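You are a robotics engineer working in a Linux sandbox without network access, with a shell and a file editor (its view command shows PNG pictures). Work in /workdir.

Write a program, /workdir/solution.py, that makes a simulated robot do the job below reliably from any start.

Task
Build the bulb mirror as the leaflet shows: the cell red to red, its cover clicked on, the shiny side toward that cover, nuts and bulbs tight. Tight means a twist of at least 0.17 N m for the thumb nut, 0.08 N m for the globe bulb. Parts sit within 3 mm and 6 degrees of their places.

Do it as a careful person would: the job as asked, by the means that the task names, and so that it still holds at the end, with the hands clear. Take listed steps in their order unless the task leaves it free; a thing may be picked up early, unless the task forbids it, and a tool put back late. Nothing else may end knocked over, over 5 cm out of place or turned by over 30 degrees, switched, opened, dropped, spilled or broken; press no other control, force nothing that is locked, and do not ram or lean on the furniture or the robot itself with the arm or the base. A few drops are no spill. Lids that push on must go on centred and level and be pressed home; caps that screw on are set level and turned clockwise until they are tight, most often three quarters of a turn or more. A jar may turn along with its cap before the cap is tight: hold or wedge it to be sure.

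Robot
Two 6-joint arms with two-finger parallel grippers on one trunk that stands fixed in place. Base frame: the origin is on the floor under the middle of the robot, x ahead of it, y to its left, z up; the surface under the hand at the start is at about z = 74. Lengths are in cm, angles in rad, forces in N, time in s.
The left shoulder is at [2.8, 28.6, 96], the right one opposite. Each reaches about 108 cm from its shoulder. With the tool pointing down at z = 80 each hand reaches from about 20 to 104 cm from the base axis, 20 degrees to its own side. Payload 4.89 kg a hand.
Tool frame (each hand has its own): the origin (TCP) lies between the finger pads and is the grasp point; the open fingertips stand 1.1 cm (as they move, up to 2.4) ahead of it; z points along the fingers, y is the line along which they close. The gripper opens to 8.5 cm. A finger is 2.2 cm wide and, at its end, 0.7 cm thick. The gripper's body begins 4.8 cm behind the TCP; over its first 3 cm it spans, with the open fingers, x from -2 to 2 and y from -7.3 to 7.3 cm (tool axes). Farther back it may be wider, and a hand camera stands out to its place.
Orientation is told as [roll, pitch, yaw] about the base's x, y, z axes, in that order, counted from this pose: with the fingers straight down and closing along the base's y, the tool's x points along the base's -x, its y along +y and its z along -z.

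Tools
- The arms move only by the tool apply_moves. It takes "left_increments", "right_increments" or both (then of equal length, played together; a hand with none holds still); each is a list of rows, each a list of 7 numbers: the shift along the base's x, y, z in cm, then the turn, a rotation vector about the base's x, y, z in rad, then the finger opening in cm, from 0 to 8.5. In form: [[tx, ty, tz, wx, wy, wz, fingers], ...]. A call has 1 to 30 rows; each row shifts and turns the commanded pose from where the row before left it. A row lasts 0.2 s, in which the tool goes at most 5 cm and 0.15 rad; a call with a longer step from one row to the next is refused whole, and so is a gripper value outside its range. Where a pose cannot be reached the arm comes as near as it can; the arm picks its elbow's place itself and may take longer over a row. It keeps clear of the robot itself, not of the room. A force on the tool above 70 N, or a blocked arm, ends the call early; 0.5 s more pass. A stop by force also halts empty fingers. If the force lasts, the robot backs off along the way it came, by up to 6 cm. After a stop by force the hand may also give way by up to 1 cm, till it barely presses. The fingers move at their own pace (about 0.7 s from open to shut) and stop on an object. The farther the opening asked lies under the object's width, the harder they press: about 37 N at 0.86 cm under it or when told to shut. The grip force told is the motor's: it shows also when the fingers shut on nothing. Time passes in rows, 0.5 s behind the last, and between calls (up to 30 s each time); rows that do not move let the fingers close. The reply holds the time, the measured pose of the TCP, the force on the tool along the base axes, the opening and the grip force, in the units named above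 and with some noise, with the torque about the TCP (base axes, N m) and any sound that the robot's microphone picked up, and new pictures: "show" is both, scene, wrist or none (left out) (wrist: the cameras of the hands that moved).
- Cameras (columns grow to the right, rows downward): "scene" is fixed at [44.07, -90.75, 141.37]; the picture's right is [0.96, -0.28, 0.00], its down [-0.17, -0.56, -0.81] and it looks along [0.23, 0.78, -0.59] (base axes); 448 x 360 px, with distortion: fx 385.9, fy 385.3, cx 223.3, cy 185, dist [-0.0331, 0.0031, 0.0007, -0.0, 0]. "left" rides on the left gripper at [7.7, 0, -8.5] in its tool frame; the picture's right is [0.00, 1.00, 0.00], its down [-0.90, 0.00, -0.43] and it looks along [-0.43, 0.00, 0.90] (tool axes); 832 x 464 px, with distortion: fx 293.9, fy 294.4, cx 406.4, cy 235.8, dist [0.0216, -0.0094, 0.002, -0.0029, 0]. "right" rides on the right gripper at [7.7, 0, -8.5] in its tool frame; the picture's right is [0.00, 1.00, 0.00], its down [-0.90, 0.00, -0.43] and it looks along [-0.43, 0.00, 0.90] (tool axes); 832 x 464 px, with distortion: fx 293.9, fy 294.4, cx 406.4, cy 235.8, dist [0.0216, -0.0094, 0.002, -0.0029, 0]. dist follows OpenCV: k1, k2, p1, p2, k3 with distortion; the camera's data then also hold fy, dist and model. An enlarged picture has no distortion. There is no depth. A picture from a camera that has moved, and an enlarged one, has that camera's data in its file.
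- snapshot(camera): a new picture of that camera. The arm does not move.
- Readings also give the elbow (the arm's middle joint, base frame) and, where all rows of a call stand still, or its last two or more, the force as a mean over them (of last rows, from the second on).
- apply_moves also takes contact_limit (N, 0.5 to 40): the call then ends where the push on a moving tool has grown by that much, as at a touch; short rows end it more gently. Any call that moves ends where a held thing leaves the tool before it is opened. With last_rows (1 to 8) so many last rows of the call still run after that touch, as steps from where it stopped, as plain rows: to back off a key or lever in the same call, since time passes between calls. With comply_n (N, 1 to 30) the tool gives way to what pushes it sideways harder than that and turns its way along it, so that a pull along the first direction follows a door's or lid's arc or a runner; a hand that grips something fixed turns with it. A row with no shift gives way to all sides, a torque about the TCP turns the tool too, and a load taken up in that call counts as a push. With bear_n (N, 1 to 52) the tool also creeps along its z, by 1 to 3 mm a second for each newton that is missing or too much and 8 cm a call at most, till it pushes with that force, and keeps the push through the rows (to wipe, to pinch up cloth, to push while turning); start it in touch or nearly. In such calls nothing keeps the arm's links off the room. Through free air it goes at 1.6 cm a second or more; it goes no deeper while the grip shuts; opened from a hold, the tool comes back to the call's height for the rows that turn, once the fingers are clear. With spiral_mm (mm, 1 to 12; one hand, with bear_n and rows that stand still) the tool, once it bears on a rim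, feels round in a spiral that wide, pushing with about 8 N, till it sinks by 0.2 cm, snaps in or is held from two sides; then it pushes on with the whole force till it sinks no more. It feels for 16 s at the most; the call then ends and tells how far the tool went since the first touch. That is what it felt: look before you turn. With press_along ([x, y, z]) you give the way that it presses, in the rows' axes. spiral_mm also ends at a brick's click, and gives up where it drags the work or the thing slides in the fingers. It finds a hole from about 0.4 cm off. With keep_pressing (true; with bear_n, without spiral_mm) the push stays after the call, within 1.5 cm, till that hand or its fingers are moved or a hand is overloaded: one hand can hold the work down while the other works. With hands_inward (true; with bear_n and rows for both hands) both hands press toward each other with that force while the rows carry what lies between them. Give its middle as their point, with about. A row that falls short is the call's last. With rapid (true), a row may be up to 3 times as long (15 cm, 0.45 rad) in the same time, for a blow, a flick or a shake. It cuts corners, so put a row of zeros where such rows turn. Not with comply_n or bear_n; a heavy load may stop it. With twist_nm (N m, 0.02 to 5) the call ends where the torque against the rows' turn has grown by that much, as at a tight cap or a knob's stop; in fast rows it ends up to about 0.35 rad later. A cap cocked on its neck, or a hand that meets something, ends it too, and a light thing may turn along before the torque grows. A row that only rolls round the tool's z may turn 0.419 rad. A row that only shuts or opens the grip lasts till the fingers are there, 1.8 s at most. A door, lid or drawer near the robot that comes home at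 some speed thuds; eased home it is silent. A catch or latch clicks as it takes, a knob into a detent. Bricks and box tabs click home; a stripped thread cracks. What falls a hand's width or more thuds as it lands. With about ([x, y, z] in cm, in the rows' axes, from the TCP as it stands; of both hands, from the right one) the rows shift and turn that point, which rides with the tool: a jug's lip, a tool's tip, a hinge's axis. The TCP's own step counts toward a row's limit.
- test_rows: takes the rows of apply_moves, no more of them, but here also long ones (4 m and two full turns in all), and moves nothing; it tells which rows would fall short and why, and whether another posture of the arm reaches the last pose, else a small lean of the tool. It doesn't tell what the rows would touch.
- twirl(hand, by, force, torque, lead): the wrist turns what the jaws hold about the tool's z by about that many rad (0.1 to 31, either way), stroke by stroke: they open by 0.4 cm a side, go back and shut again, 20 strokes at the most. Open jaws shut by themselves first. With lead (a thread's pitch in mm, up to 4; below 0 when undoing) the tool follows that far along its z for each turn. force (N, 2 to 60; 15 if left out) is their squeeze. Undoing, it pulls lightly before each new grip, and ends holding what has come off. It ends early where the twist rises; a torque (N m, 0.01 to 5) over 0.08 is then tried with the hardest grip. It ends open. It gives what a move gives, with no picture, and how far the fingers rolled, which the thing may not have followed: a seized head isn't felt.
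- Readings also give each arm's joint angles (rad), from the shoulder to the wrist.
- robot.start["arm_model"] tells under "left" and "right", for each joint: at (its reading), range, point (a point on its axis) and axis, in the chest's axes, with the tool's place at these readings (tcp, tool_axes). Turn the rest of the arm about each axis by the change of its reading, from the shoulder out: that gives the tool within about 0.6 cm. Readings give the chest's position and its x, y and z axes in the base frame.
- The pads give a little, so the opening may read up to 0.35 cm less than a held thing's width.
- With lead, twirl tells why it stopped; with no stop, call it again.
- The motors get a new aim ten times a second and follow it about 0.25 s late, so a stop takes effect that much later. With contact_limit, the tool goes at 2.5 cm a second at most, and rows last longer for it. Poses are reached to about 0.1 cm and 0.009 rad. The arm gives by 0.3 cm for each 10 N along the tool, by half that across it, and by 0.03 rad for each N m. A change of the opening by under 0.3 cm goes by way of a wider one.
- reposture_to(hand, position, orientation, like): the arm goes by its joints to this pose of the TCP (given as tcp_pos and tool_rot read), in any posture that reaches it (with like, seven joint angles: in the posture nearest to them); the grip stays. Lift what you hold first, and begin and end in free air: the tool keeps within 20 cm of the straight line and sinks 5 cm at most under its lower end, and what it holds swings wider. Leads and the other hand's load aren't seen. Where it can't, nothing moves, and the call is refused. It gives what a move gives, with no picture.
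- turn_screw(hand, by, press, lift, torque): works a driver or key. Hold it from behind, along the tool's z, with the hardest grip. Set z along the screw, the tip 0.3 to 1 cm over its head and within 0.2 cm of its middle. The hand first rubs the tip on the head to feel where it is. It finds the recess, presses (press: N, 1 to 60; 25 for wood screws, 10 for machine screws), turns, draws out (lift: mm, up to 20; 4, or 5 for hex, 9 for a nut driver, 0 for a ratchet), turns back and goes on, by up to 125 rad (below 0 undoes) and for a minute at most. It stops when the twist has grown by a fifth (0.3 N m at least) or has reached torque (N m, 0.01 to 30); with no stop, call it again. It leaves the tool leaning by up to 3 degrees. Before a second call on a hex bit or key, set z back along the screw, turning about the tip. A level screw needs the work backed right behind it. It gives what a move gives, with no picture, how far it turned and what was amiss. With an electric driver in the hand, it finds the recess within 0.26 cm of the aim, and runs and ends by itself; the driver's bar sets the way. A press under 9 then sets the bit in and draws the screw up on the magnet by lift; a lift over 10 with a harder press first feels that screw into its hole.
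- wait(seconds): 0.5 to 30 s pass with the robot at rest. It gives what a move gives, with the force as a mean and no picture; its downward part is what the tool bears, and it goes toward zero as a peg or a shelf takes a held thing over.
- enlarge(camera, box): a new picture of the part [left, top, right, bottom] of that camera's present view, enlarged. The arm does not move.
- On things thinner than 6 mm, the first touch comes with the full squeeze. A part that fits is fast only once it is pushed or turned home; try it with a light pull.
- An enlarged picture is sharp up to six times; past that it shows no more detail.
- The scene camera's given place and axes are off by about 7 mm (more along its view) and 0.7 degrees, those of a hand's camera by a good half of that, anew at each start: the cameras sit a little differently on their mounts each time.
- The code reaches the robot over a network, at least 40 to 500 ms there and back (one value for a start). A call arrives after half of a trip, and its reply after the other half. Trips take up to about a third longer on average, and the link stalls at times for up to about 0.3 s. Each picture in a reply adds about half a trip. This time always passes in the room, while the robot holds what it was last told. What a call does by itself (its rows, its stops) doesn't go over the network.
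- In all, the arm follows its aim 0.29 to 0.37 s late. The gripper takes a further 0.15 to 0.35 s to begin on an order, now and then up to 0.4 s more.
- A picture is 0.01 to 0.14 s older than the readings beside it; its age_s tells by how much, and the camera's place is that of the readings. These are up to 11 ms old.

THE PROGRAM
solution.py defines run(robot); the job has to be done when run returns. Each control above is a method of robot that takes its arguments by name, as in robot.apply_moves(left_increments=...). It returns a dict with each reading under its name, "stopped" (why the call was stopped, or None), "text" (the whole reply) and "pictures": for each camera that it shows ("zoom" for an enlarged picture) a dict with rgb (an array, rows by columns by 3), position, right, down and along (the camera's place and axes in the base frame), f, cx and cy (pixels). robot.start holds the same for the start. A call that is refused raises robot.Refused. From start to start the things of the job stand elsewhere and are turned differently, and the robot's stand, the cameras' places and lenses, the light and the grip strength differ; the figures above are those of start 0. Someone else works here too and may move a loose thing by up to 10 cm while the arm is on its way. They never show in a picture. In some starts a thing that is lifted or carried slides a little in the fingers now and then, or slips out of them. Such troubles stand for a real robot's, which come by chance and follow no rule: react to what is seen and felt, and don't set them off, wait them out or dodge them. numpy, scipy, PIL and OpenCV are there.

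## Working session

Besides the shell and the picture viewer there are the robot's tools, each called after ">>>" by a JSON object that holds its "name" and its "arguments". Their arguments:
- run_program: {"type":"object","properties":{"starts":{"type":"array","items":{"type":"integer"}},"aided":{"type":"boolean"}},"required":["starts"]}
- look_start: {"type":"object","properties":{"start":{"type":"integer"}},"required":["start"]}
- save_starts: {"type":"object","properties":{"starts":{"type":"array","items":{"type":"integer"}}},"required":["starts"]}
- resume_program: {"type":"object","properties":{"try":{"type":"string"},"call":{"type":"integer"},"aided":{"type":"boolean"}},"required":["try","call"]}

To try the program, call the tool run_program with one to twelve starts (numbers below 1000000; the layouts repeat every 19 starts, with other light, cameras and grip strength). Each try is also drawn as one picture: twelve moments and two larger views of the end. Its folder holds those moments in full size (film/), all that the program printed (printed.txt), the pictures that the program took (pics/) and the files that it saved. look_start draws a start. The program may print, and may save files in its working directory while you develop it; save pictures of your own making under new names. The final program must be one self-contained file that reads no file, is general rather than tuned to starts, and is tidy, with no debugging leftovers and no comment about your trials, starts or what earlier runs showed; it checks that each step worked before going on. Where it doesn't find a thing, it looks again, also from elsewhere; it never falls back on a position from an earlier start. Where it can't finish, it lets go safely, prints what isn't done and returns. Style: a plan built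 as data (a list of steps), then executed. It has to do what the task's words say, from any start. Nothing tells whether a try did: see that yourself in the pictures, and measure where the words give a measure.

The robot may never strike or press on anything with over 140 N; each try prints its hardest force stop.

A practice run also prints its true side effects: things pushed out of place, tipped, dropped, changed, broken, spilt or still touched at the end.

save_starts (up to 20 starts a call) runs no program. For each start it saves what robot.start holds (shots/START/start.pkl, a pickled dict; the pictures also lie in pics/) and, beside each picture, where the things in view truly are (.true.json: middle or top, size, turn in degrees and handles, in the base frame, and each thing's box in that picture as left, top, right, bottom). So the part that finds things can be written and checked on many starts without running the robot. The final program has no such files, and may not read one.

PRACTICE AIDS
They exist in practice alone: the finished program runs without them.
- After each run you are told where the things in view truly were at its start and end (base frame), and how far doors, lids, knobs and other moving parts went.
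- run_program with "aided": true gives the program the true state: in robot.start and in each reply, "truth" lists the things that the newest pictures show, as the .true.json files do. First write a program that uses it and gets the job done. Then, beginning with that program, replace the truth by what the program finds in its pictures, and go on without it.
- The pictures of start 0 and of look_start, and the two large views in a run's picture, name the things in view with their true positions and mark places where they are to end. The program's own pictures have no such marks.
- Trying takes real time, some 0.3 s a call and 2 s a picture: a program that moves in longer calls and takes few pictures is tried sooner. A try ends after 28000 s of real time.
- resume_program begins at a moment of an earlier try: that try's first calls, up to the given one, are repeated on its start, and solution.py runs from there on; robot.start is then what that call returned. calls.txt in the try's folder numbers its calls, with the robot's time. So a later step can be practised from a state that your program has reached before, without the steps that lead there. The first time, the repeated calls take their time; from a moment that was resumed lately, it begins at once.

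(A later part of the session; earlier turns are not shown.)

```bash
cd /workdir; cat src/_head.py src/a_geometry.py src/b_models.py src/c_kit.py
```

```text
"""Builds the bulb mirror: cell, cover, posts, panel, light bar, nuts and bulbs onto its foot.

Every part is described by a small solid model. The hand cameras are calibrated on the foot, parts are
found by colour and measured by fitting the models' edges, and each part is measured once more in the
fingers, by both hands' cameras, before it is put in. Lengths are in cm, angles in rad.
"""
from dataclasses import dataclass, field
from functools import lru_cache
from itertools import product

import cv2
import numpy as np
from scipy.ndimage import gaussian_filter1d
from scipy.spatial.transform import Rotation

# ---------------------------------------------------------------- geometry
EX, EY, EZ = np.eye(3)
TABLE = 74.0
DOWN = np.diag([-1.0, 1.0, -1.0])


def norm(vectors):
    return np.linalg.norm(vectors, axis=-1)


def unit(vectors):
    vectors = np.asarray(vectors, float)
    return vectors / (norm(vectors)[..., None] + 1e-12)


def rot(vector):
    return Rotation.from_rotvec(vector).as_matrix()


def rotvec(matrix):
    return Rotation.from_matrix(matrix[..., :3, :3]).as_rotvec()


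def frame(place=(0, 0, 0), axes=np.eye(3)):
    """A pose as a 4 x 4 matrix, or a stack of them."""
    pose = np.zeros(np.broadcast_shapes(np.shape(place)[:-1], np.shape(axes)[:-2]) + (4, 4))
    pose[..., :3, :3], pose[..., :3, 3], pose[..., 3, 3] = axes, place, 1
    return pose


def turned(axis, degrees):
    return frame(axes=rot(np.radians(degrees) * axis))


def inverse(pose):
    return np.linalg.inv(pose)


def carry(pose, points):
    """Points given in a pose's frame (or in each of a stack of poses), in the outer frame."""
    points = np.asarray(points, float)
    origin = pose[..., :3, 3]
    return points @ np.swapaxes(pose[..., :3, :3], -1, -2) + (origin if points.ndim == 1 else origin[..., None, :])


def shifted(pose, step):
    return frame(pose[..., :3, 3] + step, pose[..., :3, :3])


def twist(change):
    return frame(change[:3], rot(change[3:6]))


def wrap(angle):
    return (angle + np.pi) % (2 * np.pi) - np.pi


def angle_between(a, b):
    return np.arccos(np.clip((unit(a) * unit(b)).sum(-1), -1, 1))


def lean(tool):
    """How far a tool (or each of a stack) points away from straight down."""
    return angle_between(tool[..., :3, 2], -EZ)


def gap(a, b):
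    """Distance and angle between two poses."""
    return norm(a[:3, 3] - b[:3, 3]), norm(rotvec(b @ inverse(a)))


def between(a, b, count):
    """Poses on the straight way from a to b, without a."""
    share = np.arange(1, count + 1)[:, None] / count
    return frame(a[:3, 3] + share * (b[:3, 3] - a[:3, 3]), rot(share * rotvec(b @ inverse(a))) @ a[:3, :3])


def circle(count):
    angles = (np.arange(count) + 0.5) * 2 * np.pi / count
    return np.stack([np.cos(angles), np.sin(angles), 0 * angles], 1)


def lattice(*axes):
    return np.array(list(product(*axes)), float)


# ---------------------------------------------------------------- shapes
BOX, ROD, BALL = range(3)
NONE = np.zeros(3)


class Model:
    """A rigid shape: its solids, the edges that show in pictures, and spots of known colour."""

    def __init__(self, detail=0.25):
        self.detail = detail
        self.solids = np.zeros((0, 8))  # kind, middle, half size, rounding
        self.edges = np.zeros((0, 13))  # point, direction, normals of the two faces, rounding
        self.balls = []
        self.spots = np.zeros((0, 6))  # point, normal (none: it shows from all sides)
        self.colours = np.zeros(0, str)

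    def solid(self, low, high, kind=BOX, rounding=0.0):
        low, high = np.minimum(low, high), np.maximum(low, high)
        self.solids = np.vstack([self.solids, np.r_[kind, (low + high) / 2, (high - low) / 2, rounding]])

    def edge(self, points, direction, first, second, rounding=0.0):
        columns = [np.broadcast_to(vector, points.shape) for vector in (points, direction, first, second)]
        self.edges = np.vstack([self.edges, np.column_stack(columns + [np.full(len(points), rounding)])])

    def line(self, start, end, first, second=None, rounding=0.0):
        """A straight edge between two faces; with one face, a marking on it."""
        start, way = np.array(start, float), np.subtract(end, start)
        count = int(np.clip(norm(way) / self.detail, 3, 20))
        margin = min(0.25, 0.12 / norm(way))
        share = margin + (1 - 2 * margin) * (np.arange(count) + 0.5) / count
        self.edge(start + share[:, None] * way, unit(way), first, first if second is None else second, rounding)

    def ring(self, middle, radius, normal, rim=False, rounding=0.0, count=24):
        """A circle on a face: the rim of a cylinder, or the mouth of a hole."""
        out = circle(count)
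        points = middle + (radius - rounding) * out - rounding * normal
        self.edge(points, np.cross(EZ, out), normal, out if rim else normal, rounding)

    def box(self, low, high, rounding=0.0, standing=False):
        """A box with its edges; those that a standing box stands on lie in shadow and are left out."""
        self.solid(low, high, BOX, rounding)
        middle, half = np.add(low, high) / 2, np.abs(np.subtract(high, low)) / 2 - rounding
        for along, a, b in product(range(3), (-1, 1), (-1, 1)):
            first, second, way = a * np.eye(3)[along - 2], b * np.eye(3)[along - 1], half * np.eye(3)[along]
            if not (standing and (first + second)[2] < 0):
                point = middle + half * (first + second)
                self.line(point - way, point + way, first, second, rounding)

    def rod(self, x, y, bottom, top, radius, rims=(), rounding=0.0):
        self.solid([x - radius, y - radius, bottom], [x + radius, y + radius, top], ROD, rounding)
        for start, end in ((bottom, top), (top, bottom)):
            self.line([x, y, start], [x, y, end], NONE, rounding=radius)
        for side in rims:
            self.ring(np.array([x, y, top if side > 0 else bottom]), radius, side * EZ, True, rounding)

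    def ball(self, middle, radius):
        self.solid(middle - radius, middle + radius, BALL)
        self.balls.append((middle, radius))

    def paint(self, colour, points, normal=NONE):
        points = np.array(points, float)
        self.spots = np.vstack([self.spots, np.hstack([points, np.broadcast_to(normal, points.shape)])])
        self.colours = np.append(self.colours, [colour] * len(points))

    @lru_cache(maxsize=None)
    def skin(self, spacing):
        """Points all over the solids' surfaces."""
        points = []
        for kind, middle, half in zip(self.solids[:, 0], self.solids[:, 1:4], self.solids[:, 4:7]):
            step = max(spacing, half.max() / 12, np.median(half) / 2.5)
            cube = lattice(*[np.linspace(-1, 1, int(np.ceil(2 * size / step)) + 1) for size in half])
            cube = cube[np.abs(cube).max(1) == 1]
            if kind == ROD:
                cube[:, :2] = unit(cube[:, :2]) * np.abs(cube[:, :2]).max(1, keepdims=True)
            points.append(middle + half * (unit(cube) if kind == BALL else cube))
        return np.vstack(points)

    def outline(self, eye):
        """The edges that face an eye: points, directions, outward normals, and which are on the silhouette."""
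        points, ways, first, second = (self.edges[:, k:k + 3] for k in (0, 3, 6, 9))
        rounding = self.edges[:, 12]
        sight = unit(points - eye)
        out = unit(np.cross(ways, sight))
        out *= np.where(((first + second) * out).sum(1) < 0, -1, 1)[:, None]
        facing = np.sort([(first * sight).sum(1), (second * sight).sum(1)], 0)
        outer = ~first.any(1) | ((facing[0] < -0.06) & (facing[1] > 0))
        shown = outer | ((rounding == 0) & (facing[1] < -0.1))
        found = [((points + out * rounding[:, None])[shown], ways[shown], out[shown], outer[shown])]
        for middle, radius in self.balls:
            sight, ratio = unit(middle - eye), radius / norm(middle - eye)
            across = unit(np.cross(sight, [0.6, 0.64, 0.48]))
            out = circle(40) @ np.array([across, np.cross(sight, across), sight]) * np.sqrt(1 - ratio ** 2) - ratio * sight
            found.append((middle + radius * out, unit(np.cross(sight, out)), out, np.ones(40, bool)))
        return [np.concatenate(column) for column in zip(*found)]


class Solids:
    """The solids of several models, each at its pose."""

    def __init__(self, placed, margin=0.0):
        placed = list(placed)
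        rows = np.vstack([np.zeros((0, 8))] + [model.solids for model, _ in placed])
        poses = np.array([pose for model, pose in placed for _ in model.solids]).reshape(-1, 4, 4)
        self.kind, self.half, self.rounding = rows[:, 0], rows[:, 4:7] + margin, rows[:, 7]
        self.axes = poses[:, :3, :3]
        self.middle = (poses @ np.c_[rows[:, 1:4], np.ones(len(rows))][..., None])[:, :3, 0]

    def __add__(self, other):
        both = Solids([])
        vars(both).update({name: np.concatenate([column, vars(other)[name]]) for name, column in vars(self).items()})
        return both

    def distance(self, points, far=3.0):
        """How far each point is from the nearest solid, up to far."""
        flat = points.reshape(-1, 3)
        nearest = np.full(len(flat), far)
        extent = (np.abs(self.axes) @ self.half[..., None])[..., 0] + far
        near = ((self.middle + extent > flat.min(0)) & (self.middle - extent < flat.max(0))).all(1)
        for k in np.flatnonzero(near):
            close = np.flatnonzero((np.abs(flat - self.middle[k]) < extent[k]).all(1))
            local, half = np.abs((flat[close] - self.middle[k]) @ self.axes[k]), self.half[k]
            if self.kind[k] == BOX:
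                over = local - half
            elif self.kind[k] == ROD:
                over = np.c_[norm(local[:, :2]) - half[0], local[:, 2] - half[2]]
            else:
                over = norm(local)[:, None] - half[0]
            nearest[close] = np.minimum(nearest[close], norm(np.maximum(over, 0)) + np.minimum(over.max(1), 0))
        return nearest.reshape(points.shape[:-1])

    def hides(self, points, eye, grow):
        """Which points are hidden from the eye by the solids, grown by a margin."""
        if not len(points) or not len(self.kind):
            return np.zeros(len(points), bool)
        way = points.mean(0) - eye
        along = np.clip((self.middle - eye) @ way / (way @ way), 0, 1)
        near = norm(eye + along[:, None] * way - self.middle) < norm(self.half) + norm(points - eye - way).max() + 1
        kind, axes = self.kind[near, None], self.axes[near]
        half = (self.half + grow - 0.42 * self.rounding[:, None] * (grow < 0))[near, None]
        start, ray = (points - self.middle[near, None]) @ axes, (eye - points) @ axes + 1e-9
        ends = (-half - start) / ray, (half - start) / ray
        enter, leave = np.minimum(*ends).max(2), np.maximum(*ends).min(2)
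        across = np.where(kind[..., None] == ROD, [1, 1, 0], 1)
        start, ray = start * across, ray * across
        length = (ray * ray).sum(2)
        closest = -(start * ray).sum(2) / length
        inside = closest ** 2 - ((start * start).sum(2) - half[..., 0] ** 2) / length
        chord = np.where(kind == BOX, np.inf, np.sqrt(np.maximum(inside, 0)))
        enter, leave = np.maximum(enter, closest - chord), np.minimum(leave, closest + chord)
        return ((leave > np.maximum(enter, 0)) & (enter < 1)).any(0)


def tip_reach(opening):
    """How far the fingertips stand ahead of the TCP."""
    return float(np.interp(opening, (2, 3.3, 5, 6, 8.5), (2.42, 2.33, 2.1, 1.9, 1.1)))


@lru_cache(maxsize=None)
def gripper_model(opening):
    model, tip, pad = Model(), tip_reach(opening), opening / 2
    for side in (-1, 1):
        model.solid([-1.1, side * pad, tip - 3.75], [1.1, side * (pad + 0.7), tip])
        model.solid([-1.1, side * (pad + 0.7), tip - 4.3], [1.1, side * (pad + 1.4), tip - 0.65])
        model.solid([-2, side * pad, -4.8], [2, side * (pad + 3.3), tip - 4.3])
    model.solid([-2, -7.4, -10], [2, 7.4, -4.8])
    model.solid([-3.75, -3.75, -16], [3.75, 3.75, -8], ROD)
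    model.solid([-5.5, -1.5, -12.3], [-3, 1.5, -8.5])
    return model


def camera_model():
    model = Model()
    model.solid([3, -2, -12], [9.3, 2, -8])
    return model


def foot_model():
    model = Model()
    model.box([-11.8, -4.5, 0], [11.8, 4.5, 2.2], 0.42, standing=True)
    for side in (-1, 1):
        model.rod(10 * side, 2, 3.2, 14.3, 0.3)
        model.rod(10 * side, 2, 14.3, 16.0, 0.29)
        model.solid([10 * side - 0.25, 1.75, 16], [10 * side + 0.25, 2.25, 16.3], ROD)
        model.box([3.345 * side, -3.69, 2.2], [3.635 * side, -1.11, 3.9], 0.11, standing=True)
        model.solid([1.8 * side, -3.6, 2.2], [2.4 * side, -1.2, 3.6])
        model.solid([9.3 * side, 0.7, 2.2], [10.7 * side, 3.3, 3.0])
        for end in (-1, 1):
            model.line([5 * side + 0.09 * end, -2.4 + 0.09 * side, 2.21], [5 * side + 0.5 * end, -2.4 + 0.09 * side, 2.21], EZ)
            model.line([5 * side + 0.09 * end, -2.4 - 0.09 * side, 2.21], [5 * side + 0.5 * end, -2.4 - 0.09 * side, 2.21], EZ)
    model.paint("white", lattice((-11, -7.5, 7.5, 11), (-3.6, -1), [2.2]))
    model.paint("white", lattice((-7.5, -4, 0, 4, 7.5), (0.5, 3.6), [2.2]))
    model.paint("red", lattice([3.49], (-3.1, -2.4, -1.7), (3.0, 3.6)))
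    model.paint("dark", lattice([-3.49], (-3.1, -2.4, -1.7), [3.3]))
    return model


def cell_model():
    model = Model()
    model.rod(0, 0, -3.2, 3.2, 0.9, (-1, 1), 0.05)
    model.edge(0.9 * circle(32) + 2.06 * EZ, np.cross(EZ, circle(32)), circle(32), circle(32))
    model.paint("teal", lattice([0], [0], np.linspace(-2.7, 1.2, 6)))
    model.paint("red", lattice([0], [0], (2.5, 2.8)))
    return model


def cover_model():
    model = Model()
    model.box([-4, -1.65, 0], [4, 1.65, 2.3])
    model.solid([-3.8, -1.45, 2.3], [3.8, 1.45, 2.5])
    for side in (-1, 1):
        for z, normal in ((2.5, EZ), (0, -EZ)):
            model.line([-3.8, 1.45 * side, z], [3.8, 1.45 * side, z], normal)
            model.line([3.8 * side, -1.45, z], [3.8 * side, 1.45, z], normal)
    model.paint("pink", lattice(np.linspace(-3.4, 3.4, 5), (-1.1, 1.1), (0.8, 1.9)))
    return model


def post_model():
    model = Model()
    model.solid([-1, -1, 0], [0.7, 1, 11])
    for z, normal in ((0, -EZ), (11, EZ)):
        model.line([-1, -1, z], [-1, 1, z], normal, -EX)
        model.line([0.71, -0.4, z], [0.71, 0.4, z], normal)
        model.ring(z * EZ, 0.52, normal)
    for side in (-1, 1):
        model.solid([0.7, 0.5 * side, 0], [1.4, side, 11])
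        model.line([-1, side, 0], [-1, side, 11], -EX, side * EY)
        model.line([1.4, side, 0], [1.4, side, 11], EX, side * EY)
        model.line([1.4, 0.315 * side, 1], [1.4, 0.315 * side, 10], EX)
        for z, normal in ((0, -EZ), (11, EZ)):
            model.line([-1, side, z], [1.4, side, z], normal, side * EY)
            model.line([1.4, side, z], [1.4, 0.55 * side, z], normal, EX)
        model.line([0.71, 0.5 * side, 11], [1.4, 0.5 * side, 11], EZ)
    model.paint("pink", lattice((-0.5, 0.7), (-0.6, 0.6), np.linspace(0.8, 10.2, 5)))
    return model


def panel_model():
    model = Model()
    model.box([-9.15, -0.25, 0], [9.15, 0.25, 10.85])
    face = lattice((-7, -2.5, 2.5, 7), [0], (4, 6.5, 9))
    model.paint("dark", face + 0.25 * EY, EY)
    model.paint("shiny", face - 0.25 * EY, -EY)
    return model


def bar_model():
    model = Model()
    model.box([-11.4, -1.5, 0], [11.4, 1.5, 1.75])
    for x in (-10, 10):
        model.ring(np.array([x, 0, 1.75]), 0.36, EZ, count=12)
    for x in (-5.2, 0, 5.2):
        model.rod(x, 0, 1.75, 3.2, 1.13, [1], 0.05)
        model.ring(np.array([x, 0, 3.2]), 0.9, EZ, count=12)
        model.paint("copper", [x, 0, 2.7] + 0.6 * circle(3))
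    model.paint("white", lattice((-10.9, -9, -7.5, -2.6, 2.6, 7.5, 9, 10.9), (-0.9, 0.9), [1.4]))
    return model


def nut_model():
    model = Model(0.15)
    model.rod(0, 0, 0.28, 1.265, 1.235, (-1, 1))
    model.rod(0, 0, 0, 0.28, 0.7, [-1])
    model.ring(1.265 * EZ, 0.34, EZ, count=12)
    model.paint("brass", 0.8 * circle(8) + 0.8 * EZ)
    return model


def bulb_model():
    model = Model(0.1)
    model.ball(3.04 * EZ, 1.4)
    model.rod(0, 0, 0.15, 1.2, 0.7)
    model.solid([-0.5, -0.5, 0], [0.5, 0.5, 1.9], ROD)
    model.paint("cream", np.vstack([0.85 * circle(8), NONE]) + 3.04 * EZ)
    return model


def leaflet_model():
    """In the frame of its sheet, which leans back; the stand behind it is taken as solid."""
    model = Model(1.0)
    model.solid([-21, 0.05, 0], [21, 17, 30.6])
    corners = [[-21, 0, 0], [21, 0, 0], [21, 0, 30.6], [-21, 0, 30.6]]
    for k in range(4):
        model.line(corners[k - 1], corners[k], -EY)
    model.paint("paper", lattice((-20.3, -10, 0, 10, 20.3), [0], (0.7, 4, 10, 18)))
    model.paint("ground", lattice(np.linspace(-20, 20, 7), [-0.8], [-0.4]))
    model.paint("ground", lattice((-22, 22), [0], (0, 1.5, 3, 6)))
    return model


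def tray_model(furniture):
    model = Model(0.5)
    model.solid([-12, -12, 0], [12, 12, 0.5])
    for side in (-1, 1):
        model.solid([11.5 * side, -12, 0], [12 * side, 12, 0.9])
        model.solid([-12, 11.5 * side, 0], [12, 12 * side, 0.9])
        model.line([12 * side, -11.3, 0.7], [12 * side, 11.3, 0.7], EZ)
        model.line([-11.3, 12 * side, 0.7], [11.3, 12 * side, 0.7], EZ)
        if furniture == "cups":
            model.solid([6.1 * side - 0.3, 0.3, 0.5], [6.1 * side + 0.3, 0.9, 1.6], ROD)
            model.solid([2 * side - 6.4, -7.9, 0.5], [2 * side - 5.6, -5.3, 1.5])
        else:
            model.box([7.2 * side, -8.3, 0.5], [8.2 * side, -4.1, 1.5], standing=True)
            model.solid([4.6 * side, 8.6, 0.5], [6.4 * side, 9.8, 3.5])
    for x in (-7.2, 0, 7.2) if furniture == "cups" else ():
        model.rod(x, 7.7, 0.5, 2, 1.2, [1])
        model.ring(np.array([x, 7.7, 2]), 0.85, EZ, count=12)
    model.paint("tray", lattice(np.linspace(-11, 11, 5), np.linspace(-11, 11, 5), [0.5]))
    return model


# ---------------------------------------------------------------- the kit
UPRIGHT = np.eye(4)
HALF_TURN = (UPRIGHT, turned(EZ, 180))
QUARTERS = tuple(turned(EZ, angle) for angle in (0, 90, 180, 270))
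ANY_SPIN = tuple(turned(EZ, angle) for angle in range(0, 360, 15))


def about(point, turn):
    return frame(point) @ turn @ frame(-np.asarray(point, float))


@dataclass(frozen=True)
class Hold:
    """A way to pinch a part: where, across which of its axes, and how deep the tips may go past that point."""
    point: tuple
    across: int
    width: float
    depths: tuple
    cost: float = 0.0


@dataclass(frozen=True)
class Thread:
    """A thread: how far above its seat the part rests before it is turned, and the twist that makes it tight."""
    start: float
    pitch: float
    torque: float


@dataclass(frozen=True, eq=False)
class Kind:
    name: str
    model: Model
    rests: tuple = (UPRIGHT,)  # the ways in which it can lie, the usual ones first
    usual: int = 1
    alike: tuple = (UPRIGHT,)  # turns that leave it the same
    mistakable: tuple = (UPRIGHT,)  # turns that leave it looking nearly the same
    holds: tuple = ()
    squeeze: float = 9.0  # how far under its width the fingers are told to close
    entries: tuple = ()  # heights above its seat at which it first meets its mates
    click: float = 0.0  # how far above its seat it meets a catch
    thread: Thread = None


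FOOT = Kind("foot", foot_model(), mistakable=HALF_TURN)
LEAFLET = Kind("leaflet", leaflet_model(), rests=(turned(EX, -30),))
BULB_TRAY = Kind("bulb tray", tray_model("cups"))
FRAME_TRAY = Kind("frame tray", tray_model("clips"))
CELL = Kind("cell", cell_model(), rests=(turned(EY, 90), UPRIGHT, turned(EY, 180)), alike=ANY_SPIN,
            holds=(Hold((0, 0, 0), 1, 1.8, (0.55, 0.35)), Hold((0, 0, 0.9), 1, 1.8, (0.55,), 0.6),
                   Hold((0, 0, -0.9), 1, 1.8, (0.55,), 0.6)), entries=(1.4,), click=0.4)
COVER = Kind("cover", cover_model(), rests=(UPRIGHT, turned(EX, 90), turned(EY, 90)), alike=HALF_TURN,
             mistakable=(UPRIGHT, about((0, 0, 1.25), turned(EX, 180))),
             holds=(Hold((0, 0, 1.7), 1, 3.3, (0.8, 0.4)), Hold((2.4, 0, 1.7), 1, 3.3, (0.8,), 0.8),
                    Hold((0, 0, 1.3), 0, 8.0, (0.7, 0.3), 1.0)), entries=(1.8,), click=0.5)
POST = Kind("post", post_model(), rests=(UPRIGHT, turned(EX, 90), turned(EY, 90)),
            alike=(UPRIGHT, about((0, 0, 5.5), turned(EX, 180))),
            mistakable=tuple(about((0.2, 0, 0), turn) for turn in ANY_SPIN[::3]),
            holds=(Hold((0.1, 0, 9.0), 1, 2.0, (1.2, 0.6)), Hold((0.2, 0, 9.0), 0, 2.4, (1.2, 0.6), 0.5)),
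            entries=(14.1,))
PANEL = Kind("panel", panel_model(), rests=(turned(EX, 90), turned(EX, -90)), usual=0,
             alike=(UPRIGHT, about((0, 0, 5.425), turned(EY, 180))), mistakable=HALF_TURN,
             holds=(Hold((0, 0, 9.0), 1, 0.5, (1.3, 0.5)), Hold((4, 0, 9.0), 1, 0.5, (1.3,), 0.8),
                    Hold((-4, 0, 9.0), 1, 0.5, (1.3,), 0.8)), entries=(11.0,))
BAR = Kind("light bar", bar_model(), rests=(UPRIGHT, turned(EX, 90), turned(EX, 180)), alike=HALF_TURN,
           holds=(Hold((0, 0, 0.9), 1, 3.0, (0.55, 0.2, -0.1)), Hold((2.6, 0, 0.9), 1, 3.0, (0.55, 0.2), 0.5),
                  Hold((5.2, 0, 0.9), 1, 3.0, (0.55,), 1.2)), entries=(3.1,))
NUT = Kind("nut", nut_model(), rests=(UPRIGHT, turned(EX, 90)), alike=ANY_SPIN,
           mistakable=(UPRIGHT, about((0, 0, 0.7), turned(EX, 180))),
           holds=(Hold((0, 0, 0.8), 1, 2.45, (0.45, 0.25)),), entries=(0.7,), thread=Thread(0.63, 0.1, 0.26))
BULB = Kind("bulb", bulb_model(), rests=(UPRIGHT, turned(EY, 74)), usual=2, alike=ANY_SPIN,
            holds=(Hold((0, 0, 3.04), 1, 2.8, (1.0, 0.6)),), squeeze=0.5, entries=(0.42,), thread=Thread(0.83, 0.2, 0.14))

PANEL_CLIPS = frame((0, 9.2, 0.5))


@dataclass(frozen=True, eq=False)
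class Step:
    """One part, and its seat in the foot's frame: x toward the red plate, y from the cell toward the rods."""
    name: str
    kind: Kind
    seat: np.ndarray


PLAN = [
    Step("the cell, red end to the red plate", CELL, frame((0, -2.4, 3.22)) @ turned(EY, 90)),
    Step("the cover", COVER, frame((0, -2.4, 2.2))),
    Step("the first post, groove inward", POST, frame((10, 2, 2.2)) @ turned(EZ, 180)),
    Step("the second post, groove inward", POST, frame((-10, 2, 2.2))),
    Step("the panel, shiny side to the cover", PANEL, frame((0, 2, 2.2))),
    Step("the light bar", BAR, frame((0, 2, 13.2))),
    Step("the first nut", NUT, frame((10, 2, 14.97))),
    Step("the second nut", NUT, frame((-10, 2, 14.97))),
    Step("the middle bulb", BULB, frame((0, 2, 15.15))),
    Step("the second bulb", BULB, frame((5.2, 2, 15.15))),
    Step("the third bulb", BULB, frame((-5.2, 2, 15.15))),
]


@dataclass(eq=False)
class Thing:
    kind: Kind
    pose: np.ndarray
    views: list = field(default_factory=list)  # pictures that show it where it is now

    @property
    def middle(self):
        return carry(self.pose, self.kind.model.spots[:, :3].mean(0))

    def skin(self, spacing=0.7):
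        return carry(self.pose, self.kind.model.skin(spacing))


def solids_of(things):
    return Solids((thing.kind.model, thing.pose) for thing in things)


def moved(things, change):
    return [Thing(thing.kind, change @ thing.pose) for thing in things]


def offset(kind, pose, place):
    """How far a part is from a place, in cm and rad, whichever way round it may equally sit."""
    if kind.alike is ANY_SPIN:
        return norm(pose[:3, 3] - place[:3, 3]), angle_between(pose[:3, 2], place[:3, 2])
    return min((gap(pose @ turn, place) for turn in kind.alike), key=lambda found: found[1])
```

```bash
cd /workdir; cat src/d_vision.py src/e_scene.py
```

```text
# ---------------------------------------------------------------- pictures
# Ranges of log(red / green), log(blue / green) and log(green), all relative to the table top.
COLOURS = {
    "table": ((-0.06, 0.05), (-0.06, 0.07), (-1.0, 0.6)),
    "tray": ((-0.08, 0.06), (0.11, 0.32), (-1.0, 0.6)),
    "ground": ((-0.08, 0.06), (-0.06, 0.32), (-1.3, 0.6)),
    "white": ((0.07, 0.18), (0.05, 0.14), (0.05, 2.0)),
    "paper": ((0.07, 0.22), (0.03, 0.15), (-0.4, 2.0)),
    "cream": ((0.08, 0.18), (-0.02, 0.075), (-0.2, 2.0)),
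    "pink": ((0.21, 0.6), (0.09, 0.27), (-1.8, 1.0)),
    "teal": ((-2.5, -0.2), (0.0, 0.35), (-1.3, 0.5)),
    "red": ((0.55, 4.0), (-0.05, 0.45), (-3.0, 0.3)),
    "brass": ((0.05, 0.6), (-1.8, -0.13), (-1.5, 1.0)),
    "copper": ((0.2, 0.7), (-0.15, 0.09), (-1.6, 0.6)),
    "dark": ((0.05, 0.35), (0.03, 0.25), (-3.0, -0.4)),
    "shiny": ((-3.0, 4.0), (-3.0, 3.0), (-0.45, 2.0)),
}
SOFTNESS = (0.04, 0.04, 0.25)


def tones(image):
    logs = np.log(cv2.GaussianBlur(image, (0, 0), 0.8) + 6)
    return np.stack([logs[..., 0] - logs[..., 1], logs[..., 2] - logs[..., 1], logs[..., 1]], -1)


@dataclass
class Camera:
    """What is learnt about a hand's camera: how it really sits, and how it sees the table's colour."""
    correction: np.ndarray = field(default_factory=lambda: np.eye(4))
    table_tone: np.ndarray = field(default_factory=lambda: np.zeros(3))

    def balance(self, views):
        ground = lattice(np.arange(45, 90, 1.5), np.arange(-55, 55, 1.5), [TABLE])
        seen = np.vstack([view.sample(tones(view.image), ground)[view.sees(ground)] for view in views])
        guesses = seen[::len(seen) // 200 + 1]
        like = norm(seen[None, :, :2] - guesses[:, None, :2]) < 0.03
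        self.table_tone = np.median(seen[like[like.sum(1).argmax()]], 0)


class View:
    """A picture, its camera's place, and the parts of the robot that may be in it."""

    def __init__(self, picture, camera, robot):
        left, _, right = np.linalg.svd(np.array([picture["right"], picture["down"], picture["along"]], float).T)
        self.told, self.camera, self.robot = frame(picture["position"], left @ right), camera, robot
        self.focal = np.array([picture["f"], picture.get("fy", picture["f"])], float)
        self.centre = np.array([picture["cx"], picture["cy"]], float) - 0.5
        self.distortion = picture.get("dist")
        self.rgb = picture["rgb"]
        self.size = np.array(self.rgb.shape[1::-1])
        self.cache = {}

    @property
    def pose(self):
        return self.told @ self.camera.correction

    @property
    def eye(self):
        return self.pose[:3, 3]

    @property
    def image(self):
        return self.level(0)

    def level(self, halvings):
        if halvings not in self.cache:
            self.cache[halvings] = cv2.pyrDown(self.level(halvings - 1)) if halvings else self.rgb.astype(np.float32)
        return self.cache[halvings]

    def project(self, points):
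        pose = self.pose
        local = (points - pose[:3, 3]) @ pose[:3, :3]
        flat = local[..., :2] / np.maximum(local[..., 2:], 0.05)
        if self.distortion is not None:
            k1, k2, p1, p2, k3 = self.distortion
            x, y, square = flat[..., 0], flat[..., 1], np.minimum((flat * flat).sum(-1), 4)
            gain = 1 + square * (k1 + square * (k2 + square * k3))
            flat = np.stack([x * gain + 2 * p1 * x * y + p2 * (square + 2 * x * x),
                             y * gain + 2 * p2 * x * y + p1 * (square + 2 * y * y)], -1)
        return flat * self.focal + self.centre

    def frames(self, pixels, margin=0):
        return ((pixels >= margin) & (pixels <= self.size - 1 - margin)).all(-1)

    def index(self, pixels):
        whole = np.clip(pixels + 0.5, 0, self.size - 1).astype(int)
        return whole[..., 1], whole[..., 0]

    def sample(self, image, points):
        return image[self.index(self.project(points))]

    def sees(self, points):
        return self.frames(self.project(points)) & ~self.robot.hides(points, self.eye, 0.1)

    def colour(self, name):
        """How well each pixel fits a colour, from 0 to 255."""
        if name not in self.cache:
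            low, high = np.array(COLOURS[name], np.float32).T
            tone = tones(self.image) - self.camera.table_tone.astype(np.float32)
            inside = (np.minimum(tone - low, high - tone) / np.float32(SOFTNESS)).min(-1)
            self.cache[name] = (255 * np.clip(0.5 + inside, 0, 1)).astype(np.uint8)
        return self.cache[name]

    def free_of(self, solids):
        """The pixels that none of the solids covers."""
        pixels = lattice(np.arange(0, self.size[0], 4), np.arange(0, self.size[1], 4))
        ends = carry(self.pose, 70 * np.c_[(pixels - self.centre) / self.focal, np.ones(len(pixels))])
        covered = np.concatenate([solids.hides(part, self.eye, 0.25) for part in np.array_split(ends, 26)])
        coarse = covered.reshape(-1, (self.size[1] + 3) // 4).T
        return ~np.kron(coarse, np.ones((4, 4), bool))[:self.size[1], :self.size[0]]

    def forget(self):
        self.cache.clear()


def visible_edges(view, things, others):
    """The things' edges that show in a view, past each other, the other things and the robot."""
    eye, found = view.eye, []
    for thing in things:
        points, ways, out, outer = thing.kind.model.outline(carry(inverse(thing.pose), eye))
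        axes = thing.pose[:3, :3].T
        found.append((carry(thing.pose, points), ways @ axes, out @ axes, outer))
    columns = [np.concatenate(column) for column in zip(*found)]
    keep = np.flatnonzero(view.frames(view.project(columns[0]), 5))
    for solids, grow in ((view.robot, 0.12), (solids_of(things), -0.03), (others, 0.06)):
        keep = keep[~solids.hides(columns[0][keep], eye, grow)]
    return [column[keep] for column in columns]


@dataclass
class Edges:
    """Model edges in one view, and how far outward of them (cm) the picture's edges lie."""
    points: np.ndarray
    out: np.ndarray
    outer: np.ndarray
    miss: np.ndarray
    found: np.ndarray
    pixel: float

    def slopes(self, pivot):
        """How the edges move outward with a shift and a turn in the pivot's axes."""
        axes = pivot[:3, :3]
        return np.hstack([self.out @ axes, np.cross(self.points - pivot[:3, 3], self.out) @ axes])

    @property
    def weight(self):
        return min(1, 40 / (len(self.miss) + 1)) / (0.015 ** 2 + (0.5 * self.pixel) ** 2)

    @property
    def matched(self):
        return self.found & (np.abs(self.miss) < 0.03 + 1.1 * self.pixel)


def measure_edges(view, things, others, reach):
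    """Looks for an edge in the picture across each model edge, up to reach cm to either side."""
    points, ways, out, outer = visible_edges(view, things, others)
    if len(points) < 5:
        return Edges(points[:0], out[:0], outer[:0], np.zeros(0), np.zeros(0, bool), 1.0)
    pixels = view.project(points)
    along = unit(view.project(points + 0.01 * ways) - pixels)
    across = along[:, ::-1] * [1, -1]
    scale = ((view.project(points + 0.01 * out) - pixels) * across).sum(1) / 0.01
    across, scale = across * np.sign(scale)[:, None], np.maximum(np.abs(scale), 1)
    span = max(2.5, reach * np.median(scale))
    halvings = int(np.clip(np.ceil(np.log2(span / 9)), 0, 3))
    span /= 2 ** halvings
    steps = np.arange(-np.ceil(span) - 3, np.ceil(span) + 3.1, 0.5)
    line = pixels[:, None] / 2 ** halvings + steps[:, None] * across[:, None]
    profile = sum(cv2.remap(view.level(halvings), (line + side * along[:, None]).astype(np.float32), None, cv2.INTER_CUBIC,
                            borderMode=cv2.BORDER_REPLICATE) for side in (-1.5, 0, 1.5)) / 3
    slope = 2 * norm(gaussian_filter1d(profile, 1.7, axis=1, order=1))
    inner = slope[:, 1:-1]
    peaks = (inner > slope[:, :-2]) & (inner >= slope[:, 2:]) & (np.abs(steps[1:-1]) <= span) & (inner > 3.5)
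    best = (peaks * np.sqrt(inner) * np.exp(-0.5 * (steps[1:-1] / (0.7 * span)) ** 2)).argmax(1) + 1
    before, top, after = (slope[np.arange(len(best)), best + k] for k in (-1, 0, 1))
    place = steps[best] + np.clip(0.25 * (before - after) / np.minimum(before - 2 * top + after, -1e-6), -0.25, 0.25)
    return Edges(points, out, outer, place * 2 ** halvings / scale, peaks.any(1), 1 / np.median(scale))


def robust_step(measured, slopes, spread, so_far, reach):
    """The change that best lays the model edges on the measured ones, given how far it may spread.

    Each picture may also show its silhouettes a little fat or thin."""
    count = len(spread)
    slopes = np.vstack([np.hstack([part, np.outer(edges.outer, np.arange(len(measured)) == k)])
                        for k, (edges, part) in enumerate(zip(measured, slopes))])
    miss = np.concatenate([edges.miss for edges in measured])
    weight = np.concatenate([edges.weight * edges.found for edges in measured])
    width = np.concatenate([np.full(len(edges.miss), max(0.25 * reach, 0.8 * edges.pixel)) for edges in measured])
    prior = 1 / np.r_[spread, [0.01 + 0.3 * edges.pixel for edges in measured]] ** 2
    so_far, step = np.r_[so_far, np.zeros(len(measured))], np.zeros(len(prior))
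    for _ in range(6):
        trusted = slopes.T * (weight / (1 + ((miss - slopes @ step) / width) ** 2))
        step = np.linalg.solve(trusted @ slopes + np.diag(prior), trusted @ miss - prior * so_far)
    return step[:count]


def edge_tally(things, views, others):
    """How many of the things' visible edges the pictures bear out, and how many there are; sharp views count more."""
    measured = [measure_edges(view, things, others, 0.1) for view in views]
    return sum(np.array([edges.matched.sum(), len(edges.miss)]) * min(1, 0.04 / edges.pixel) for edges in measured)


def colour_share(things, views, others):
    """How well the things' colours show where they should."""
    votes = []
    for view, thing in product(views, things):
        model = thing.kind.model
        points, normals = carry(thing.pose, model.spots[:, :3]), model.spots[:, 3:] @ thing.pose[:3, :3].T
        shown = view.sees(points) & (~normals.any(1) | ((normals * unit(view.eye - points)).sum(1) > 0.15))
        for solids in (others, solids_of(other for other in things if other is not thing)):
            shown &= ~solids.hides(points, view.eye, -0.1)
        for name in set(model.colours[shown]):
            votes += list(view.sample(view.colour(name), points[shown & (model.colours == name)]) / 255)
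    return (sum(votes) + 0.5) / (len(votes) + 1)


@dataclass
class Fit:
    change: np.ndarray
    matched: float = 0.0
    shown: float = 0.0
    colour: float = 0.0

    @property
    def edges(self):
        return self.matched / (self.shown + 3)

    @property
    def score(self):
        return self.edges + 0.4 * self.colour

    @property
    def good(self):
        return self.edges > 0.5 and self.colour > 0.35


def most_likely(readings):
    """Of (fit, ...) readings of one thing, the one that explains most; the first is given the benefit of the doubt."""
    most = max(reading[0].shown for reading in readings) + 1
    merit = [(1.7 * found.matched - found.shown) / most + 0.6 * found.colour for found, *_ in readings]
    merit[0] += 0.03
    return readings[int(np.argmax(merit))]


def fit(things, views, others, pivot, spread, reach=0.4, tries=1):
    """Finds the rigid change that lays the things' edges on the pictures.

    spread tells how far they may shift and turn in the pivot's axes. Further tries start elsewhere in it."""
    dice, best = np.random.default_rng(0), None
    for attempt in range(tries):
        state, now = dice.normal(size=6) * spread * (attempt > 0), reach
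        for shrink in (1, 0.7, 0.6, 0.6, 0.6, 1):
            now = max(0.08, now * shrink)
            there = pivot @ twist(state)
            measured = [measure_edges(view, moved(things, there @ inverse(pivot)), others, now) for view in views]
            for edges in measured if now > 0.25 else ():
                edges.found &= edges.outer | ~edges.outer.any()
            slopes = [edges.slopes(frame(there[:3, 3], pivot[:3, :3])) for edges in measured]
            step = robust_step(measured, slopes, spread, state, now)
            state = np.r_[state[:3] + step[:3], rotvec(rot(step[3:]) @ rot(state[3:]))]
        change = pivot @ twist(state) @ inverse(pivot)
        placed = moved(things, change)
        found = Fit(change, *edge_tally(placed, views, others), colour_share(placed, views, others))
        if best is None or found.score > best.score + 0.01:
            best = found
        if best.edges > 0.8 and best.good:
            break
    return best


ON_TABLE = np.array([0.5, 0.5, 0.003, 3e-4, 3e-4, 0.04])
LOOSE = np.array([0.4, 0.4, 0.4, 0.12, 0.12, 0.2])
MOUNTING = np.array([0.3, 0.3, 0.6, 0.008, 0.008, 0.008])


def calibrate(foot, views, others, reaches):
    """Adjusts the foot's place and the cameras' mountings together, till all views agree."""
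    cameras = list({id(view.camera): view.camera for view in views}.values())
    for reach in reaches:
        pivot = frame(foot.pose[:3, 3])
        measured = [measure_edges(view, [foot], others, reach) for view in views]
        slopes = [np.hstack([edges.slopes(pivot)] + [-edges.slopes(view.pose) * (view.camera is camera) for camera in cameras])
                  for view, edges in zip(views, measured)]
        so_far = np.concatenate([np.zeros(6)] + [np.r_[c.correction[:3, 3], rotvec(c.correction)] for c in cameras])
        spread = np.concatenate([ON_TABLE * [1, 1, 0.01, 0.01, 0.01, 1]] + [MOUNTING] * len(cameras))
        step = robust_step(measured, slopes, spread, so_far, reach).reshape(-1, 6)
        foot.pose = pivot @ twist(step[0]) @ inverse(pivot) @ foot.pose
        for camera, change in zip(cameras, step[1:]):
            camera.correction = camera.correction @ twist(change)


class Atlas:
    """Maps of where, at any height over a stretch of the table, the views agree on a colour."""

    def __init__(self, views, low, high, step=0.5):
        self.views, self.step = views, step
        self.xs, self.ys = (np.arange(low[k], high[k], step) for k in (0, 1))
        self.grid = np.stack(np.meshgrid(self.xs, self.ys, [0], indexing="ij"), -1)[:, :, 0]
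        self.clear = [view.free_of(view.robot) for view in views]
        self.pixels, self.covers = {}, {}

    def unexplained(self, colour, known):
        """For each view, the pixels whose colour is not that of a known thing."""
        masks = list(self.clear)
        for thing in known:
            if thing.kind in (LEAFLET, PANEL) or colour in thing.kind.model.colours or (
                    colour in ("cream", "paper") and "white" in thing.kind.model.colours):
                if thing not in self.covers:
                    self.covers[thing] = [view.free_of(solids_of([thing])) for view in self.views]
                masks = [mask & free for mask, free in zip(masks, self.covers[thing])]
        return masks

    def layer(self, colour, height, masks):
        if height not in self.pixels:
            spots = [view.project(self.grid + height * EZ) for view in self.views]
            self.pixels[height] = [(np.ravel_multi_index(view.index(at), view.size[::-1]).astype(np.int32), view.frames(at))
                                   for view, at in zip(self.views, spots)]
        votes, voters = 0, 0.3
        for view, mask, (index, framed) in zip(self.views, masks, self.pixels[height]):
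            counts = framed & mask.ravel()[index]
            votes, voters = votes + counts * view.colour(colour).ravel()[index].astype(np.float32), voters + counts
        return (votes / voters / 255).astype(np.float32)

    def search(self, things, known, turns, count, apart=2.0):
        """The best places for things that stand together around the origin, as (score, shift and turn)."""
        points = np.vstack([carry(thing.pose, thing.kind.model.spots[:, :3]) for thing in things])
        colours = np.concatenate([thing.kind.model.colours for thing in things])
        facing = np.concatenate([thing.kind.model.spots[:, 3:] @ thing.pose[2, :3] for thing in things]) > -0.5
        points, colours = points[facing], colours[facing]
        if "ground" not in colours:
            skin = things[0].skin()
            skin = skin[skin[:, 2] < points[:, 2].max() + 2]
            margin = 0.4 + 0.15 * np.ptp(skin[:, 2])
            low, high = skin.min(0) - margin, skin.max(0) + margin
            around = circle(20) / np.abs(circle(20)).max(1, keepdims=True) * (high - low) / 2 + (low + high) / 2
            around[:, 2] = np.percentile(points[:, 2], 90)
            points, colours = np.vstack([points, around]), np.append(colours, ["ground"] * len(around))
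        shares = np.where(colours == "ground", 1 / (colours == "ground").sum(), 1 / (colours != "ground").sum())
        masks = {name: self.unexplained(name, known) for name in set(colours)}
        keys = [(name, round(height / 0.7) * 0.7) for name, height in zip(colours, points[:, 2])]
        border = int(norm(points[:, :2]).max() / self.step) + 2
        layers = {key: np.pad(self.layer(*key, masks[key[0]]), border) for key in set(keys)}
        rows, columns = self.grid.shape[:2]
        best, best_turn = np.zeros((rows, columns), np.float32), np.zeros((rows, columns))
        for turn in turns:
            cells = border + np.round(carry(turned(EZ, turn), points)[:, :2] / self.step).astype(int)
            inside, outside = np.zeros((2, rows, columns), np.float32)
            for key, share, (i, j) in zip(keys, shares.astype(np.float32), cells):
                total = outside if key[0] == "ground" else inside
                total += share * layers[key][i:i + rows, j:j + columns]
            score = inside * (0.1 + 0.9 * outside)
            best_turn[score > best] = turn
            best = np.maximum(best, score)
        found = []
        for _ in range(count):
            i, j = np.unravel_index(best.argmax(), best.shape)
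            found.append((float(best[i, j]), frame(self.grid[i, j]) @ turned(EZ, best_turn[i, j])))
            best[norm(self.grid - self.grid[i, j]) < apart] = 0
        return found


def lying(kind, rest, floor):
    """The pose of a thing that lies in a given way at a given height, with its middle over the origin."""
    thing = Thing(kind, rest)
    lowest = 0 if kind is LEAFLET else thing.skin()[:, 2].min()
    return shifted(rest, [-thing.middle[0], -thing.middle[1], floor - lowest])


def best_reading(kind, pose, views, others, spread, reach=0.4, tries=1):
    """Fits a thing from a first guess, also turned in the ways that look nearly the same: (fit, pose)."""
    found = []
    for turn in kind.mistakable:
        thing = Thing(kind, pose @ turn)
        result = fit([thing], views, others, frame(thing.middle), spread, reach, tries)
        found.append((result, result.change @ thing.pose))
    return most_likely(found)


# ---------------------------------------------------------------- the scene
FACING_THE_ROBOT = range(-134, -45, 4)


class Trouble(Exception):
    """A step did not go as it should; it can be tried anew."""


class Scene:
    """What is known of the table and of the things on it."""

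    def __init__(self):
        self.low, self.high = np.array([20.0, -85.0]), np.array([125.0, 85.0])
        self.furniture, self.built, self.loose = [], [], []
        self.atlas = None

    @property
    def foot(self):
        return self.built[0]

    @property
    def things(self):
        return self.furniture + self.built + self.loose

    def solids(self, without=()):
        return solids_of(thing for thing in self.things if thing not in without)

    def obstacles(self, without=()):
        """The things, the table, the unknown room beside and behind it, and the robot's trunk."""
        room, (near, right), (far, left) = Model(), self.low, self.high
        room.solid([near - 1, -150, 0], [200, 150, TABLE])
        room.solid([near - 1, left + 8, 0], [200, 150, 115])
        room.solid([near - 1, -150, 0], [200, right - 8, 115])
        room.solid([far - 1, -150, 0], [200, 150, 200])
        room.solid([-20, -30, 0], [16, 30, 110])
        return Solids([(room, UPRIGHT)] + [(thing.kind.model, thing.pose) for thing in self.things if thing not in without])

    def find_table(self, views):
        atlas = Atlas(views, self.low, self.high, 1.0)
        green = (atlas.layer("table", TABLE, atlas.clear) > 0.6).astype(np.uint8)
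        cells = atlas.grid[cv2.morphologyEx(green, cv2.MORPH_OPEN, np.ones((5, 5))) > 0][:, :2]
        if len(cells) < 1000:
            raise Trouble("the table is not to be seen")
        self.low, self.high = cells.min(0), cells.max(0)

    def chart(self, views):
        self.atlas = Atlas(views, self.low, self.high)
        return self.atlas

    def find_furniture(self, atlas):
        """Finds the leaflet on its stand and the trays. They only matter as obstacles."""
        self.furniture = []
        for kinds, count in (([LEAFLET], 1), ([BULB_TRAY, FRAME_TRAY], 2)):
            pose, found = lying(kinds[0], kinds[0].rests[0], TABLE), []
            for score, change in atlas.search([Thing(kinds[0], pose)], [], FACING_THE_ROBOT, count, 20):
                if score > 0.35:
                    _, place, kind = most_likely([(*best_reading(kind, change @ pose, atlas.views, self.solids(), ON_TABLE, 1.0), kind)
                                                  for kind in kinds])
                    found.append(Thing(kind, place))
            self.furniture += found

    def find_foot(self, atlas):
        """Looks for the foot, with what is built on it; tells whether it was found."""
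        built = moved(self.built, frame(TABLE * EZ) @ inverse(self.foot.pose)) if self.built else [Thing(FOOT, frame(TABLE * EZ))]
        others, found = self.solids(self.built), []
        for score, change in atlas.search(built, self.furniture, range(0, 360, 4), 3):
            for turn in FOOT.mistakable if score > 0.15 else ():
                guess = moved(built, change @ turn)
                result = fit(guess, atlas.views, others, guess[0].pose, ON_TABLE, 0.9)
                found.append((result, moved(guess, result.change)))
        result, placed = max(found, key=lambda entry: entry[0].score, default=(Fit(UPRIGHT), None))
        if result.score < 0.5:
            return False
        self.built = self.built or placed
        for thing, there in zip(self.built, placed):
            thing.pose = there.pose
        return True

    def guesses(self, kind, atlas, count, anyhow):
        """Poses at which the colours suggest a part: lying as usual, or anyhow and also on top of the foot."""
        trays = sorted((thing for thing in self.furniture if thing.kind is not LEAFLET), key=lambda tray: tray.kind is BULB_TRAY)
        found = [(1.0, tray.pose @ turn @ PANEL_CLIPS) for turn in QUARTERS[:4 if anyhow else 1] for tray in trays if kind is PANEL]
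        floors = (0.25, 2.2, 4.7) if anyhow else (0.25,)
        for rest, floor in product(kind.rests if anyhow else kind.rests[:kind.usual], floors):
            pose = lying(kind, rest, TABLE + floor)
            turns = [0] if kind.alike is ANY_SPIN and abs(rest[2, 2]) > 0.99 else range(0, 360, 5 if kind in (BAR, PANEL) else 12)
            for score, change in atlas.search([Thing(kind, pose)], self.things, turns, 2 * count + 1):
                on_foot = (np.abs(carry(inverse(self.foot.pose), change[:3, 3])[:2]) < (12, 5)).all()
                if score > 0.2 and (floor < 1 or on_foot):
                    found.append((score, change @ pose))
        return [pose for _, pose in sorted(found, key=lambda entry: -entry[0])[:3 * count + 9 * anyhow + 2]]

    def find_parts(self, kind, atlas, count, anyhow=False):
        """Adds up to count loose parts of a kind that are not known yet, and returns them."""
        others, places, found = self.solids(), [], []
        for pose in self.guesses(kind, atlas, count, anyhow):
            if anyhow or kind.usual > 1 or sum(place[0][0].edges > 0.8 for place in places) < count:
                reading = best_reading(kind, pose, atlas.views, others, LOOSE, 0.6, max(1, 5 // len(kind.mistakable)))
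                if reading[0].good:
                    middle = Thing(kind, reading[1]).middle
                    same = [place for place in places if norm(Thing(kind, place[0][1]).middle - middle) < 2.0]
                    if same:
                        same[0].append(reading)
                    else:
                        places.append([reading])
        for _, pose in sorted(map(most_likely, places), key=lambda reading: -reading[0].score):
            part = Thing(kind, pose, list(atlas.views))
            apart = np.median(self.solids(self.furniture).distance(carry(pose, kind.model.spots[:, :3]))) > 0.2
            if len(found) < count and apart and part.skin()[:, 2].min() > TABLE - 0.8:
                found.append(part)
                self.loose.append(part)
        return found

    def free_spot(self, part):
        """The bare stretch of table, within easy reach, that is farthest from everything else."""
        low, high = np.maximum(self.low + 9, (38, -48)), np.minimum(self.high - 9, (82, 48))
        spots = lattice(np.arange(low[0], high[0], 2), np.arange(low[1], high[1], 2), [TABLE + 0.4])
        room = self.solids([part]).distance(spots, 12) - 0.03 * norm(spots - part.middle)
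        return spots[room.argmax()] * [1, 1, 0]
```

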